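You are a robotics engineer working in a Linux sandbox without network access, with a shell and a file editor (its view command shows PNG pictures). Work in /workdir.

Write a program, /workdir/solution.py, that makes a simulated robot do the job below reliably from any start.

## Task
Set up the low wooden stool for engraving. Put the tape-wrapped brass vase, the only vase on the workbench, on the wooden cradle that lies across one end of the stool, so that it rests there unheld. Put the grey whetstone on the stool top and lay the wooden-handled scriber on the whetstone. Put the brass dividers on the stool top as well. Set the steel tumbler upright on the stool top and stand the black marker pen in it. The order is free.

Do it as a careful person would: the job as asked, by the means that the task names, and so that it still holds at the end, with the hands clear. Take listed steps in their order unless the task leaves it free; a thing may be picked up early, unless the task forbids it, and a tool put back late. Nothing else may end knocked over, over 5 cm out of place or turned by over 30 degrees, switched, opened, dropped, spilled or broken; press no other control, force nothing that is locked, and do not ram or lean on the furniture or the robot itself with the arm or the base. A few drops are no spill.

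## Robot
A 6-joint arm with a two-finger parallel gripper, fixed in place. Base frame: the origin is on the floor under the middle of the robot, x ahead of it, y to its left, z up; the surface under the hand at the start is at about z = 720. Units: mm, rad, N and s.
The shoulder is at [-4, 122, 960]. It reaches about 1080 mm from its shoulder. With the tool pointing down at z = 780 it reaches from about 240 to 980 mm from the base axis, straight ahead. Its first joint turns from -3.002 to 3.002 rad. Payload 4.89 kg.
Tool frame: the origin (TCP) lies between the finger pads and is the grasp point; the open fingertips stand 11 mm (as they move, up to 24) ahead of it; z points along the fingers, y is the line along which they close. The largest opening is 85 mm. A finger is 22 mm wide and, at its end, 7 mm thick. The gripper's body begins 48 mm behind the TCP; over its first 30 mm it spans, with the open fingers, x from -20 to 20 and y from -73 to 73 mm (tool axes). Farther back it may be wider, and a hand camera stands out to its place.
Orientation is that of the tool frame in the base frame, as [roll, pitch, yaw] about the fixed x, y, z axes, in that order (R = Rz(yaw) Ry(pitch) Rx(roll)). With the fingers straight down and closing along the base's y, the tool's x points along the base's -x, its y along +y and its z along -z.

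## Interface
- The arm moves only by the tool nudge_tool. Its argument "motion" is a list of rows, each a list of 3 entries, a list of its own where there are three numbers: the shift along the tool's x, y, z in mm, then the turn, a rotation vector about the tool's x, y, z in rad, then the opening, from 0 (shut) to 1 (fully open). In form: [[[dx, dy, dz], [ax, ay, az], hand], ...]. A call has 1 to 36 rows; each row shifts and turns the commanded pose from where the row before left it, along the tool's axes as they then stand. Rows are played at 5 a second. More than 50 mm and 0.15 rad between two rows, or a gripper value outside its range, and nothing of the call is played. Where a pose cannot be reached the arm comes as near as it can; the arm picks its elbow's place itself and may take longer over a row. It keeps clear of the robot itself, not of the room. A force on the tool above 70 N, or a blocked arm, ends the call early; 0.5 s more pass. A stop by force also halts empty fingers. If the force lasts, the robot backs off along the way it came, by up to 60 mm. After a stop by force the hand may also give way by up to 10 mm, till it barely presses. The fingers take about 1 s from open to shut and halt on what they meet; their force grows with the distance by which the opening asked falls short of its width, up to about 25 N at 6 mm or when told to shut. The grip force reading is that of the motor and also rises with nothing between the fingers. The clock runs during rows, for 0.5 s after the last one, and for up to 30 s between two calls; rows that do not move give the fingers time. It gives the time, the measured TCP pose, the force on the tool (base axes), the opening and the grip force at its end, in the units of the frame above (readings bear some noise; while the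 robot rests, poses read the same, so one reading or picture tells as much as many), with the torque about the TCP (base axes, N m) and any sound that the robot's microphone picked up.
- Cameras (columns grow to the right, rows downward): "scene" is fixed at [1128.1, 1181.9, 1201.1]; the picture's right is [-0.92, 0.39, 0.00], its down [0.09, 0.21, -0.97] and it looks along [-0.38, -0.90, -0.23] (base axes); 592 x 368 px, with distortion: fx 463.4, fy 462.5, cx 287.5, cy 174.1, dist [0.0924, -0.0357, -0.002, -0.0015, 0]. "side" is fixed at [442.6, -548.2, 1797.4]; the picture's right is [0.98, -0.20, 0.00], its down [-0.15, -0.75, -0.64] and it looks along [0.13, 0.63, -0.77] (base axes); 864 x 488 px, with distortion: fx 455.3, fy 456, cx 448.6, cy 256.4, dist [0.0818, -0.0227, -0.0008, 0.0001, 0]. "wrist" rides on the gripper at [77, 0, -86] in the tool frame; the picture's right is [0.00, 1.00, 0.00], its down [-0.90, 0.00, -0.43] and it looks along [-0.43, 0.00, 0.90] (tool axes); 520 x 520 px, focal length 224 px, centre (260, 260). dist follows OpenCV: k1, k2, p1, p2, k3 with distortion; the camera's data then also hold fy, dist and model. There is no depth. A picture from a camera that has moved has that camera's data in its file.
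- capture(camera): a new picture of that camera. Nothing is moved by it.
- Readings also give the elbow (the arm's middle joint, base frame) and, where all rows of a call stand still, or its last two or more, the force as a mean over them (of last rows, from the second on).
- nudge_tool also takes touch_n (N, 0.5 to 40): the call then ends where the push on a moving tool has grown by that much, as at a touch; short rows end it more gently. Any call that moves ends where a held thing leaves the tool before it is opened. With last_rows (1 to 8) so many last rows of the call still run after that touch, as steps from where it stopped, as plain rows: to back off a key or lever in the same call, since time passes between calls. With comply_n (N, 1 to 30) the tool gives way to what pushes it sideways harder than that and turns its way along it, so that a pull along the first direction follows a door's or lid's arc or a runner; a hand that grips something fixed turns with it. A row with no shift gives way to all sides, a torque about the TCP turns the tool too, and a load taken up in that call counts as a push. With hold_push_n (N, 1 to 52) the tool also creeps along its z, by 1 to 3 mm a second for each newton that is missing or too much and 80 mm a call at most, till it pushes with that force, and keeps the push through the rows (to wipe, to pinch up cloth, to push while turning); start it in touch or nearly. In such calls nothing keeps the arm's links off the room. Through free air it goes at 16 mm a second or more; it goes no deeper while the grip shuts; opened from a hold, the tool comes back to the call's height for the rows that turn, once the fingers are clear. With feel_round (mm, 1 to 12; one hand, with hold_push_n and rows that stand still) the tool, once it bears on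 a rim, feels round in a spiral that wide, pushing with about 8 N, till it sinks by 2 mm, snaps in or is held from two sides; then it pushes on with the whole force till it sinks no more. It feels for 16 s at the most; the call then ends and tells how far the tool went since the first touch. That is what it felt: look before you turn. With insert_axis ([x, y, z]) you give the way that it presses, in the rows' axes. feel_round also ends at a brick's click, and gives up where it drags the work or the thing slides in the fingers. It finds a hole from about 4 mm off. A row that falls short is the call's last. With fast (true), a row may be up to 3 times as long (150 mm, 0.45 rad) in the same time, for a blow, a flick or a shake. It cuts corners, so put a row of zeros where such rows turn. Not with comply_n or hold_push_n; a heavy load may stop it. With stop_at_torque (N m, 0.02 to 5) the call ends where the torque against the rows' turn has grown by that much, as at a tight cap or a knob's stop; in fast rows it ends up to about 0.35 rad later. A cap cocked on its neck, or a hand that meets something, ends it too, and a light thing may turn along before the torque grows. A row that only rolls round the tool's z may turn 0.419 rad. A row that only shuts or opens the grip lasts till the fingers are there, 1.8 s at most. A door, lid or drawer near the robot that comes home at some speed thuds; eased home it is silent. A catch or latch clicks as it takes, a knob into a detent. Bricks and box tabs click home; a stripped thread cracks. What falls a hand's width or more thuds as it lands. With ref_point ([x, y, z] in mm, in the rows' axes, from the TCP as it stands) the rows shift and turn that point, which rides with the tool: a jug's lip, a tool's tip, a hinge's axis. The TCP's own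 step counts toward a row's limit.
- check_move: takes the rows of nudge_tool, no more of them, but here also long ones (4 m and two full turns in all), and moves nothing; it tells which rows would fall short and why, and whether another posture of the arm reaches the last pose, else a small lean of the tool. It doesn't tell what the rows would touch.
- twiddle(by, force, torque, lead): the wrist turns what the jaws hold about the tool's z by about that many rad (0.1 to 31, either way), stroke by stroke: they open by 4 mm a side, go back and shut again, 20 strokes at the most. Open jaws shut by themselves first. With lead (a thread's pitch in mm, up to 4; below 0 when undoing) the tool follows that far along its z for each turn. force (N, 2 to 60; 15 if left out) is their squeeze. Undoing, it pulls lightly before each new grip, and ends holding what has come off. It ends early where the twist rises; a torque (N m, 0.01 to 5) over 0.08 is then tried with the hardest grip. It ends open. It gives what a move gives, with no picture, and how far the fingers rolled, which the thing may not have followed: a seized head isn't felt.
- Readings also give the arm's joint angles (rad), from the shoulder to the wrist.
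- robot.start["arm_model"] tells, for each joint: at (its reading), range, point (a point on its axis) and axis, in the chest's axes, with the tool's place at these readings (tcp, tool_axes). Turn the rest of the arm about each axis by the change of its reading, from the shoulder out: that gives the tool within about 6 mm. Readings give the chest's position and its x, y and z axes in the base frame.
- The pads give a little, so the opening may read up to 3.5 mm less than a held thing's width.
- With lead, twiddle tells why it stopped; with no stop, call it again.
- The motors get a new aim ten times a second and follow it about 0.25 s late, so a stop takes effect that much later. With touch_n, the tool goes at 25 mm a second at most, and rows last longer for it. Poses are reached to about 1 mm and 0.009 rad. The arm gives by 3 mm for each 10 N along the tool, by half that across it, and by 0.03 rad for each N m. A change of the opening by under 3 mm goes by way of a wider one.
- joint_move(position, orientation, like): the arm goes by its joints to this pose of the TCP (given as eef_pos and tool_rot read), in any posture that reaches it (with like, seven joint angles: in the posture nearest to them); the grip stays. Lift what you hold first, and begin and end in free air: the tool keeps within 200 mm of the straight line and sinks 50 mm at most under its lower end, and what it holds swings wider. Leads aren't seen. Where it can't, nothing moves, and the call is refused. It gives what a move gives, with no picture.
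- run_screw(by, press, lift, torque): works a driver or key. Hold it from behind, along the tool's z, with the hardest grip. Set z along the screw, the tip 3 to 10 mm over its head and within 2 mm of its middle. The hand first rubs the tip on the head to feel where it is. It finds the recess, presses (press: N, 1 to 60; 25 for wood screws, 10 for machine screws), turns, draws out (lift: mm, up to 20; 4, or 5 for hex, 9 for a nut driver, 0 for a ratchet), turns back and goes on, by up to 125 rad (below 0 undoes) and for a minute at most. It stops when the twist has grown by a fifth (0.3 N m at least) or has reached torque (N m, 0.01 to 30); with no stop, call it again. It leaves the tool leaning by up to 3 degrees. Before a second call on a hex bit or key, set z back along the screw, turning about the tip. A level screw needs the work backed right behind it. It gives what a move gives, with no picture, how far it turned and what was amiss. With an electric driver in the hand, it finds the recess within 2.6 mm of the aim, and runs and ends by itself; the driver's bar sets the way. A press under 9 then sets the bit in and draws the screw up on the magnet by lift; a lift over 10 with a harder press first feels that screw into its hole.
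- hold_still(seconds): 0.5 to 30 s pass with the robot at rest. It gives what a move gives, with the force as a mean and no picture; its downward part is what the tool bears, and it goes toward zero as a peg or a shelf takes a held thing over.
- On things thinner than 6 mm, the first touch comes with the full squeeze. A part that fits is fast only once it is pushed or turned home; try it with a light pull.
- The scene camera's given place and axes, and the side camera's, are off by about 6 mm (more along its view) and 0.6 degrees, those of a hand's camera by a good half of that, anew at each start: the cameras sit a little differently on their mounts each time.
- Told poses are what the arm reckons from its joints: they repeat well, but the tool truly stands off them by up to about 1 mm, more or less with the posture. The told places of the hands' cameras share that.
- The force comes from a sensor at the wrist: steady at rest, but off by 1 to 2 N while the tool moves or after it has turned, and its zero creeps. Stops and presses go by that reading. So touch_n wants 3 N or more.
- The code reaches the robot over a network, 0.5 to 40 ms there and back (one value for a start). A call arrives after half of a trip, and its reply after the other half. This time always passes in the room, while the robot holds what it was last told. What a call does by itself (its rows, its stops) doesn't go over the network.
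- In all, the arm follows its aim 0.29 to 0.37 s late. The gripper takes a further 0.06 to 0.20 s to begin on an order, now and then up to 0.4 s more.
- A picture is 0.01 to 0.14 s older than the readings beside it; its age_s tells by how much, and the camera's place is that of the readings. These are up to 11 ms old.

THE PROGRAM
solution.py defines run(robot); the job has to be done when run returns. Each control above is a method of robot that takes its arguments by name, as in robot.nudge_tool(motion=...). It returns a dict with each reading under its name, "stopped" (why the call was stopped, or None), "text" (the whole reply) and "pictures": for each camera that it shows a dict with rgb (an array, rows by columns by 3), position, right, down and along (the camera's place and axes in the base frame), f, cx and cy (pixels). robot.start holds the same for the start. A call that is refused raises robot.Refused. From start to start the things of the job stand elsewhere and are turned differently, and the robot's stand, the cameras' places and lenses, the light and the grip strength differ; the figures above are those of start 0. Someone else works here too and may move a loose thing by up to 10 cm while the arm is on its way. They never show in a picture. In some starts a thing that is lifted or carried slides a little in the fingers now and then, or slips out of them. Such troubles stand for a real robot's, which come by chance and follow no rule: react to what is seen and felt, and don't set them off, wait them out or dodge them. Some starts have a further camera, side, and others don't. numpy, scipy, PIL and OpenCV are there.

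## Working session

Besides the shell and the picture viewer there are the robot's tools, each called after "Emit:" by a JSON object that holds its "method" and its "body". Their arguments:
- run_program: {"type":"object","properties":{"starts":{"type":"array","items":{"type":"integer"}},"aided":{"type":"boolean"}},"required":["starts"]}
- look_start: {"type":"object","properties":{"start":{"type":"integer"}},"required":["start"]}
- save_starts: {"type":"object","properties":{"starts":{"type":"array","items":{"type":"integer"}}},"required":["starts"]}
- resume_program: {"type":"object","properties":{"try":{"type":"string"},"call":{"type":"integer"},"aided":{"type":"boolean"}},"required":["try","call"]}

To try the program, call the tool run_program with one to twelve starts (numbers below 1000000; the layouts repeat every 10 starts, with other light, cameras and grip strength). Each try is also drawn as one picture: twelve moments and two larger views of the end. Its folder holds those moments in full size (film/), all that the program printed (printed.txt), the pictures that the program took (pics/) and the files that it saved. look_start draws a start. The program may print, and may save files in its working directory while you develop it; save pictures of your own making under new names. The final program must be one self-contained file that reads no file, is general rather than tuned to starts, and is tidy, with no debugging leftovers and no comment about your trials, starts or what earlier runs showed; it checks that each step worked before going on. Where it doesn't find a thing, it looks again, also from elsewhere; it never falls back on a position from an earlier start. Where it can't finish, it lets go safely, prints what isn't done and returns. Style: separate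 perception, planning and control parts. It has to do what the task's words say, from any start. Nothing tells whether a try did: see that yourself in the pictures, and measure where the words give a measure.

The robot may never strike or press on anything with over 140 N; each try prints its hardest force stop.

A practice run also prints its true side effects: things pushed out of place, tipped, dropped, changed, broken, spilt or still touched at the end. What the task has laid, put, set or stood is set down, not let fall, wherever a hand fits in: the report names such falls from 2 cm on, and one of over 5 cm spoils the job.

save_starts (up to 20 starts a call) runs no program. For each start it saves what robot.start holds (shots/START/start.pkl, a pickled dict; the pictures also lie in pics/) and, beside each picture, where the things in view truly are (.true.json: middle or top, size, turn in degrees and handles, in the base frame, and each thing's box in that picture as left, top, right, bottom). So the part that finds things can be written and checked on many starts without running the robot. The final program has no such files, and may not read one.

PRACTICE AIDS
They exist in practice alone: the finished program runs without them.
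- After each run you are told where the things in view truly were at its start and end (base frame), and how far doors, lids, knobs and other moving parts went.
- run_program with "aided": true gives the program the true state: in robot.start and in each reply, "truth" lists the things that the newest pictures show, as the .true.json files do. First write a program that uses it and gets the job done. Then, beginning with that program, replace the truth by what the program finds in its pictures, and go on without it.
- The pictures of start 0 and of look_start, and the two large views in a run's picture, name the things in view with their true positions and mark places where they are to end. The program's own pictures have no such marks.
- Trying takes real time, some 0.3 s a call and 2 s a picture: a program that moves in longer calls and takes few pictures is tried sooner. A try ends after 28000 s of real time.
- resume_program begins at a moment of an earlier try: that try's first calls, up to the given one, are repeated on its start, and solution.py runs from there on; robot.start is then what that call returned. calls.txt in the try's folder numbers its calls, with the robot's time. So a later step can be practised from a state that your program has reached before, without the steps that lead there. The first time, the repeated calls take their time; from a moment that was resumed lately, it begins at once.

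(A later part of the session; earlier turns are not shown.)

View /workdir/runs/046_start184/film.png

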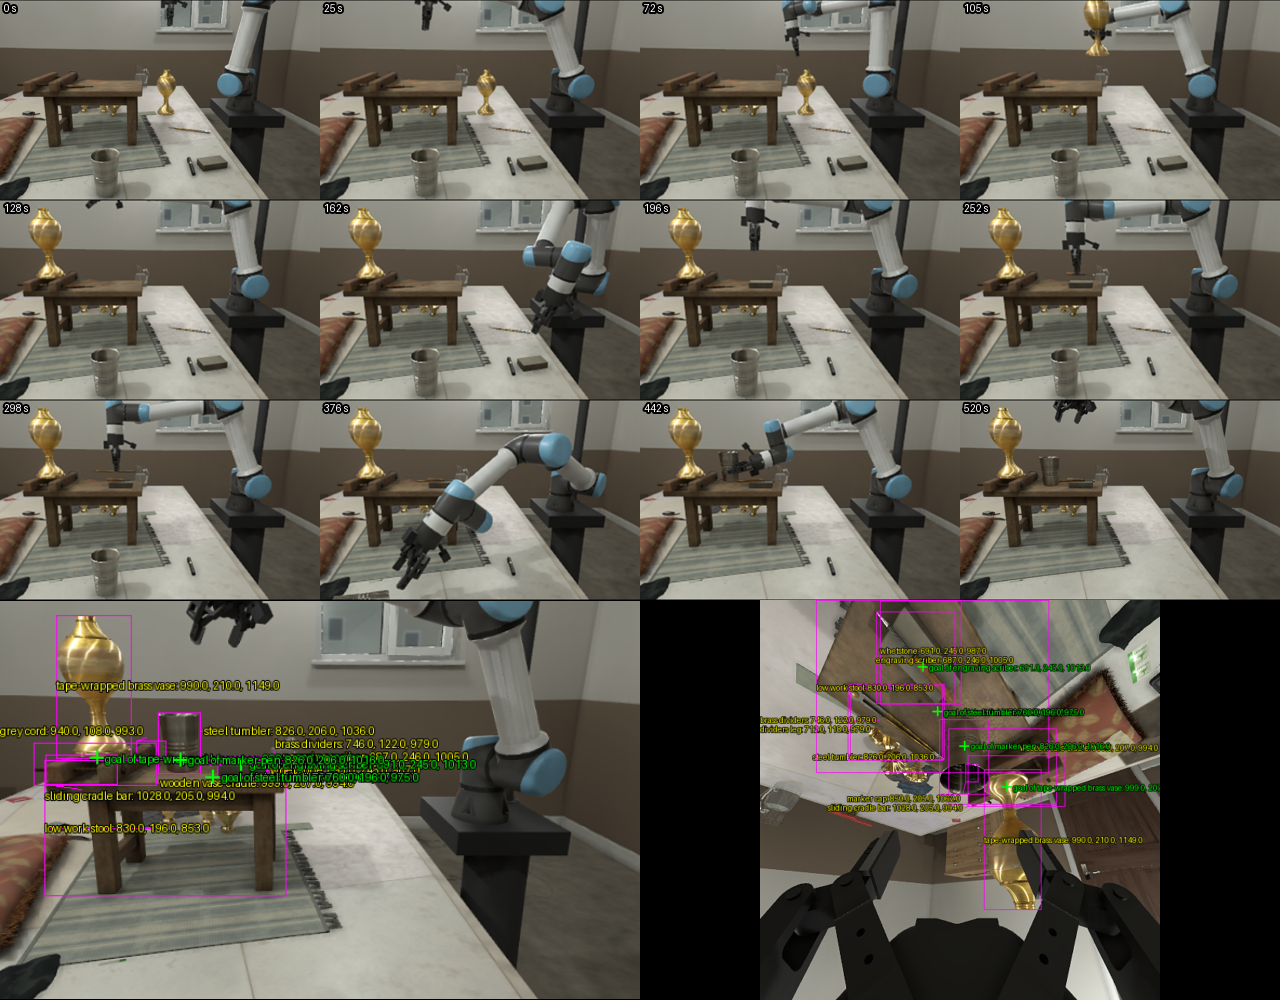

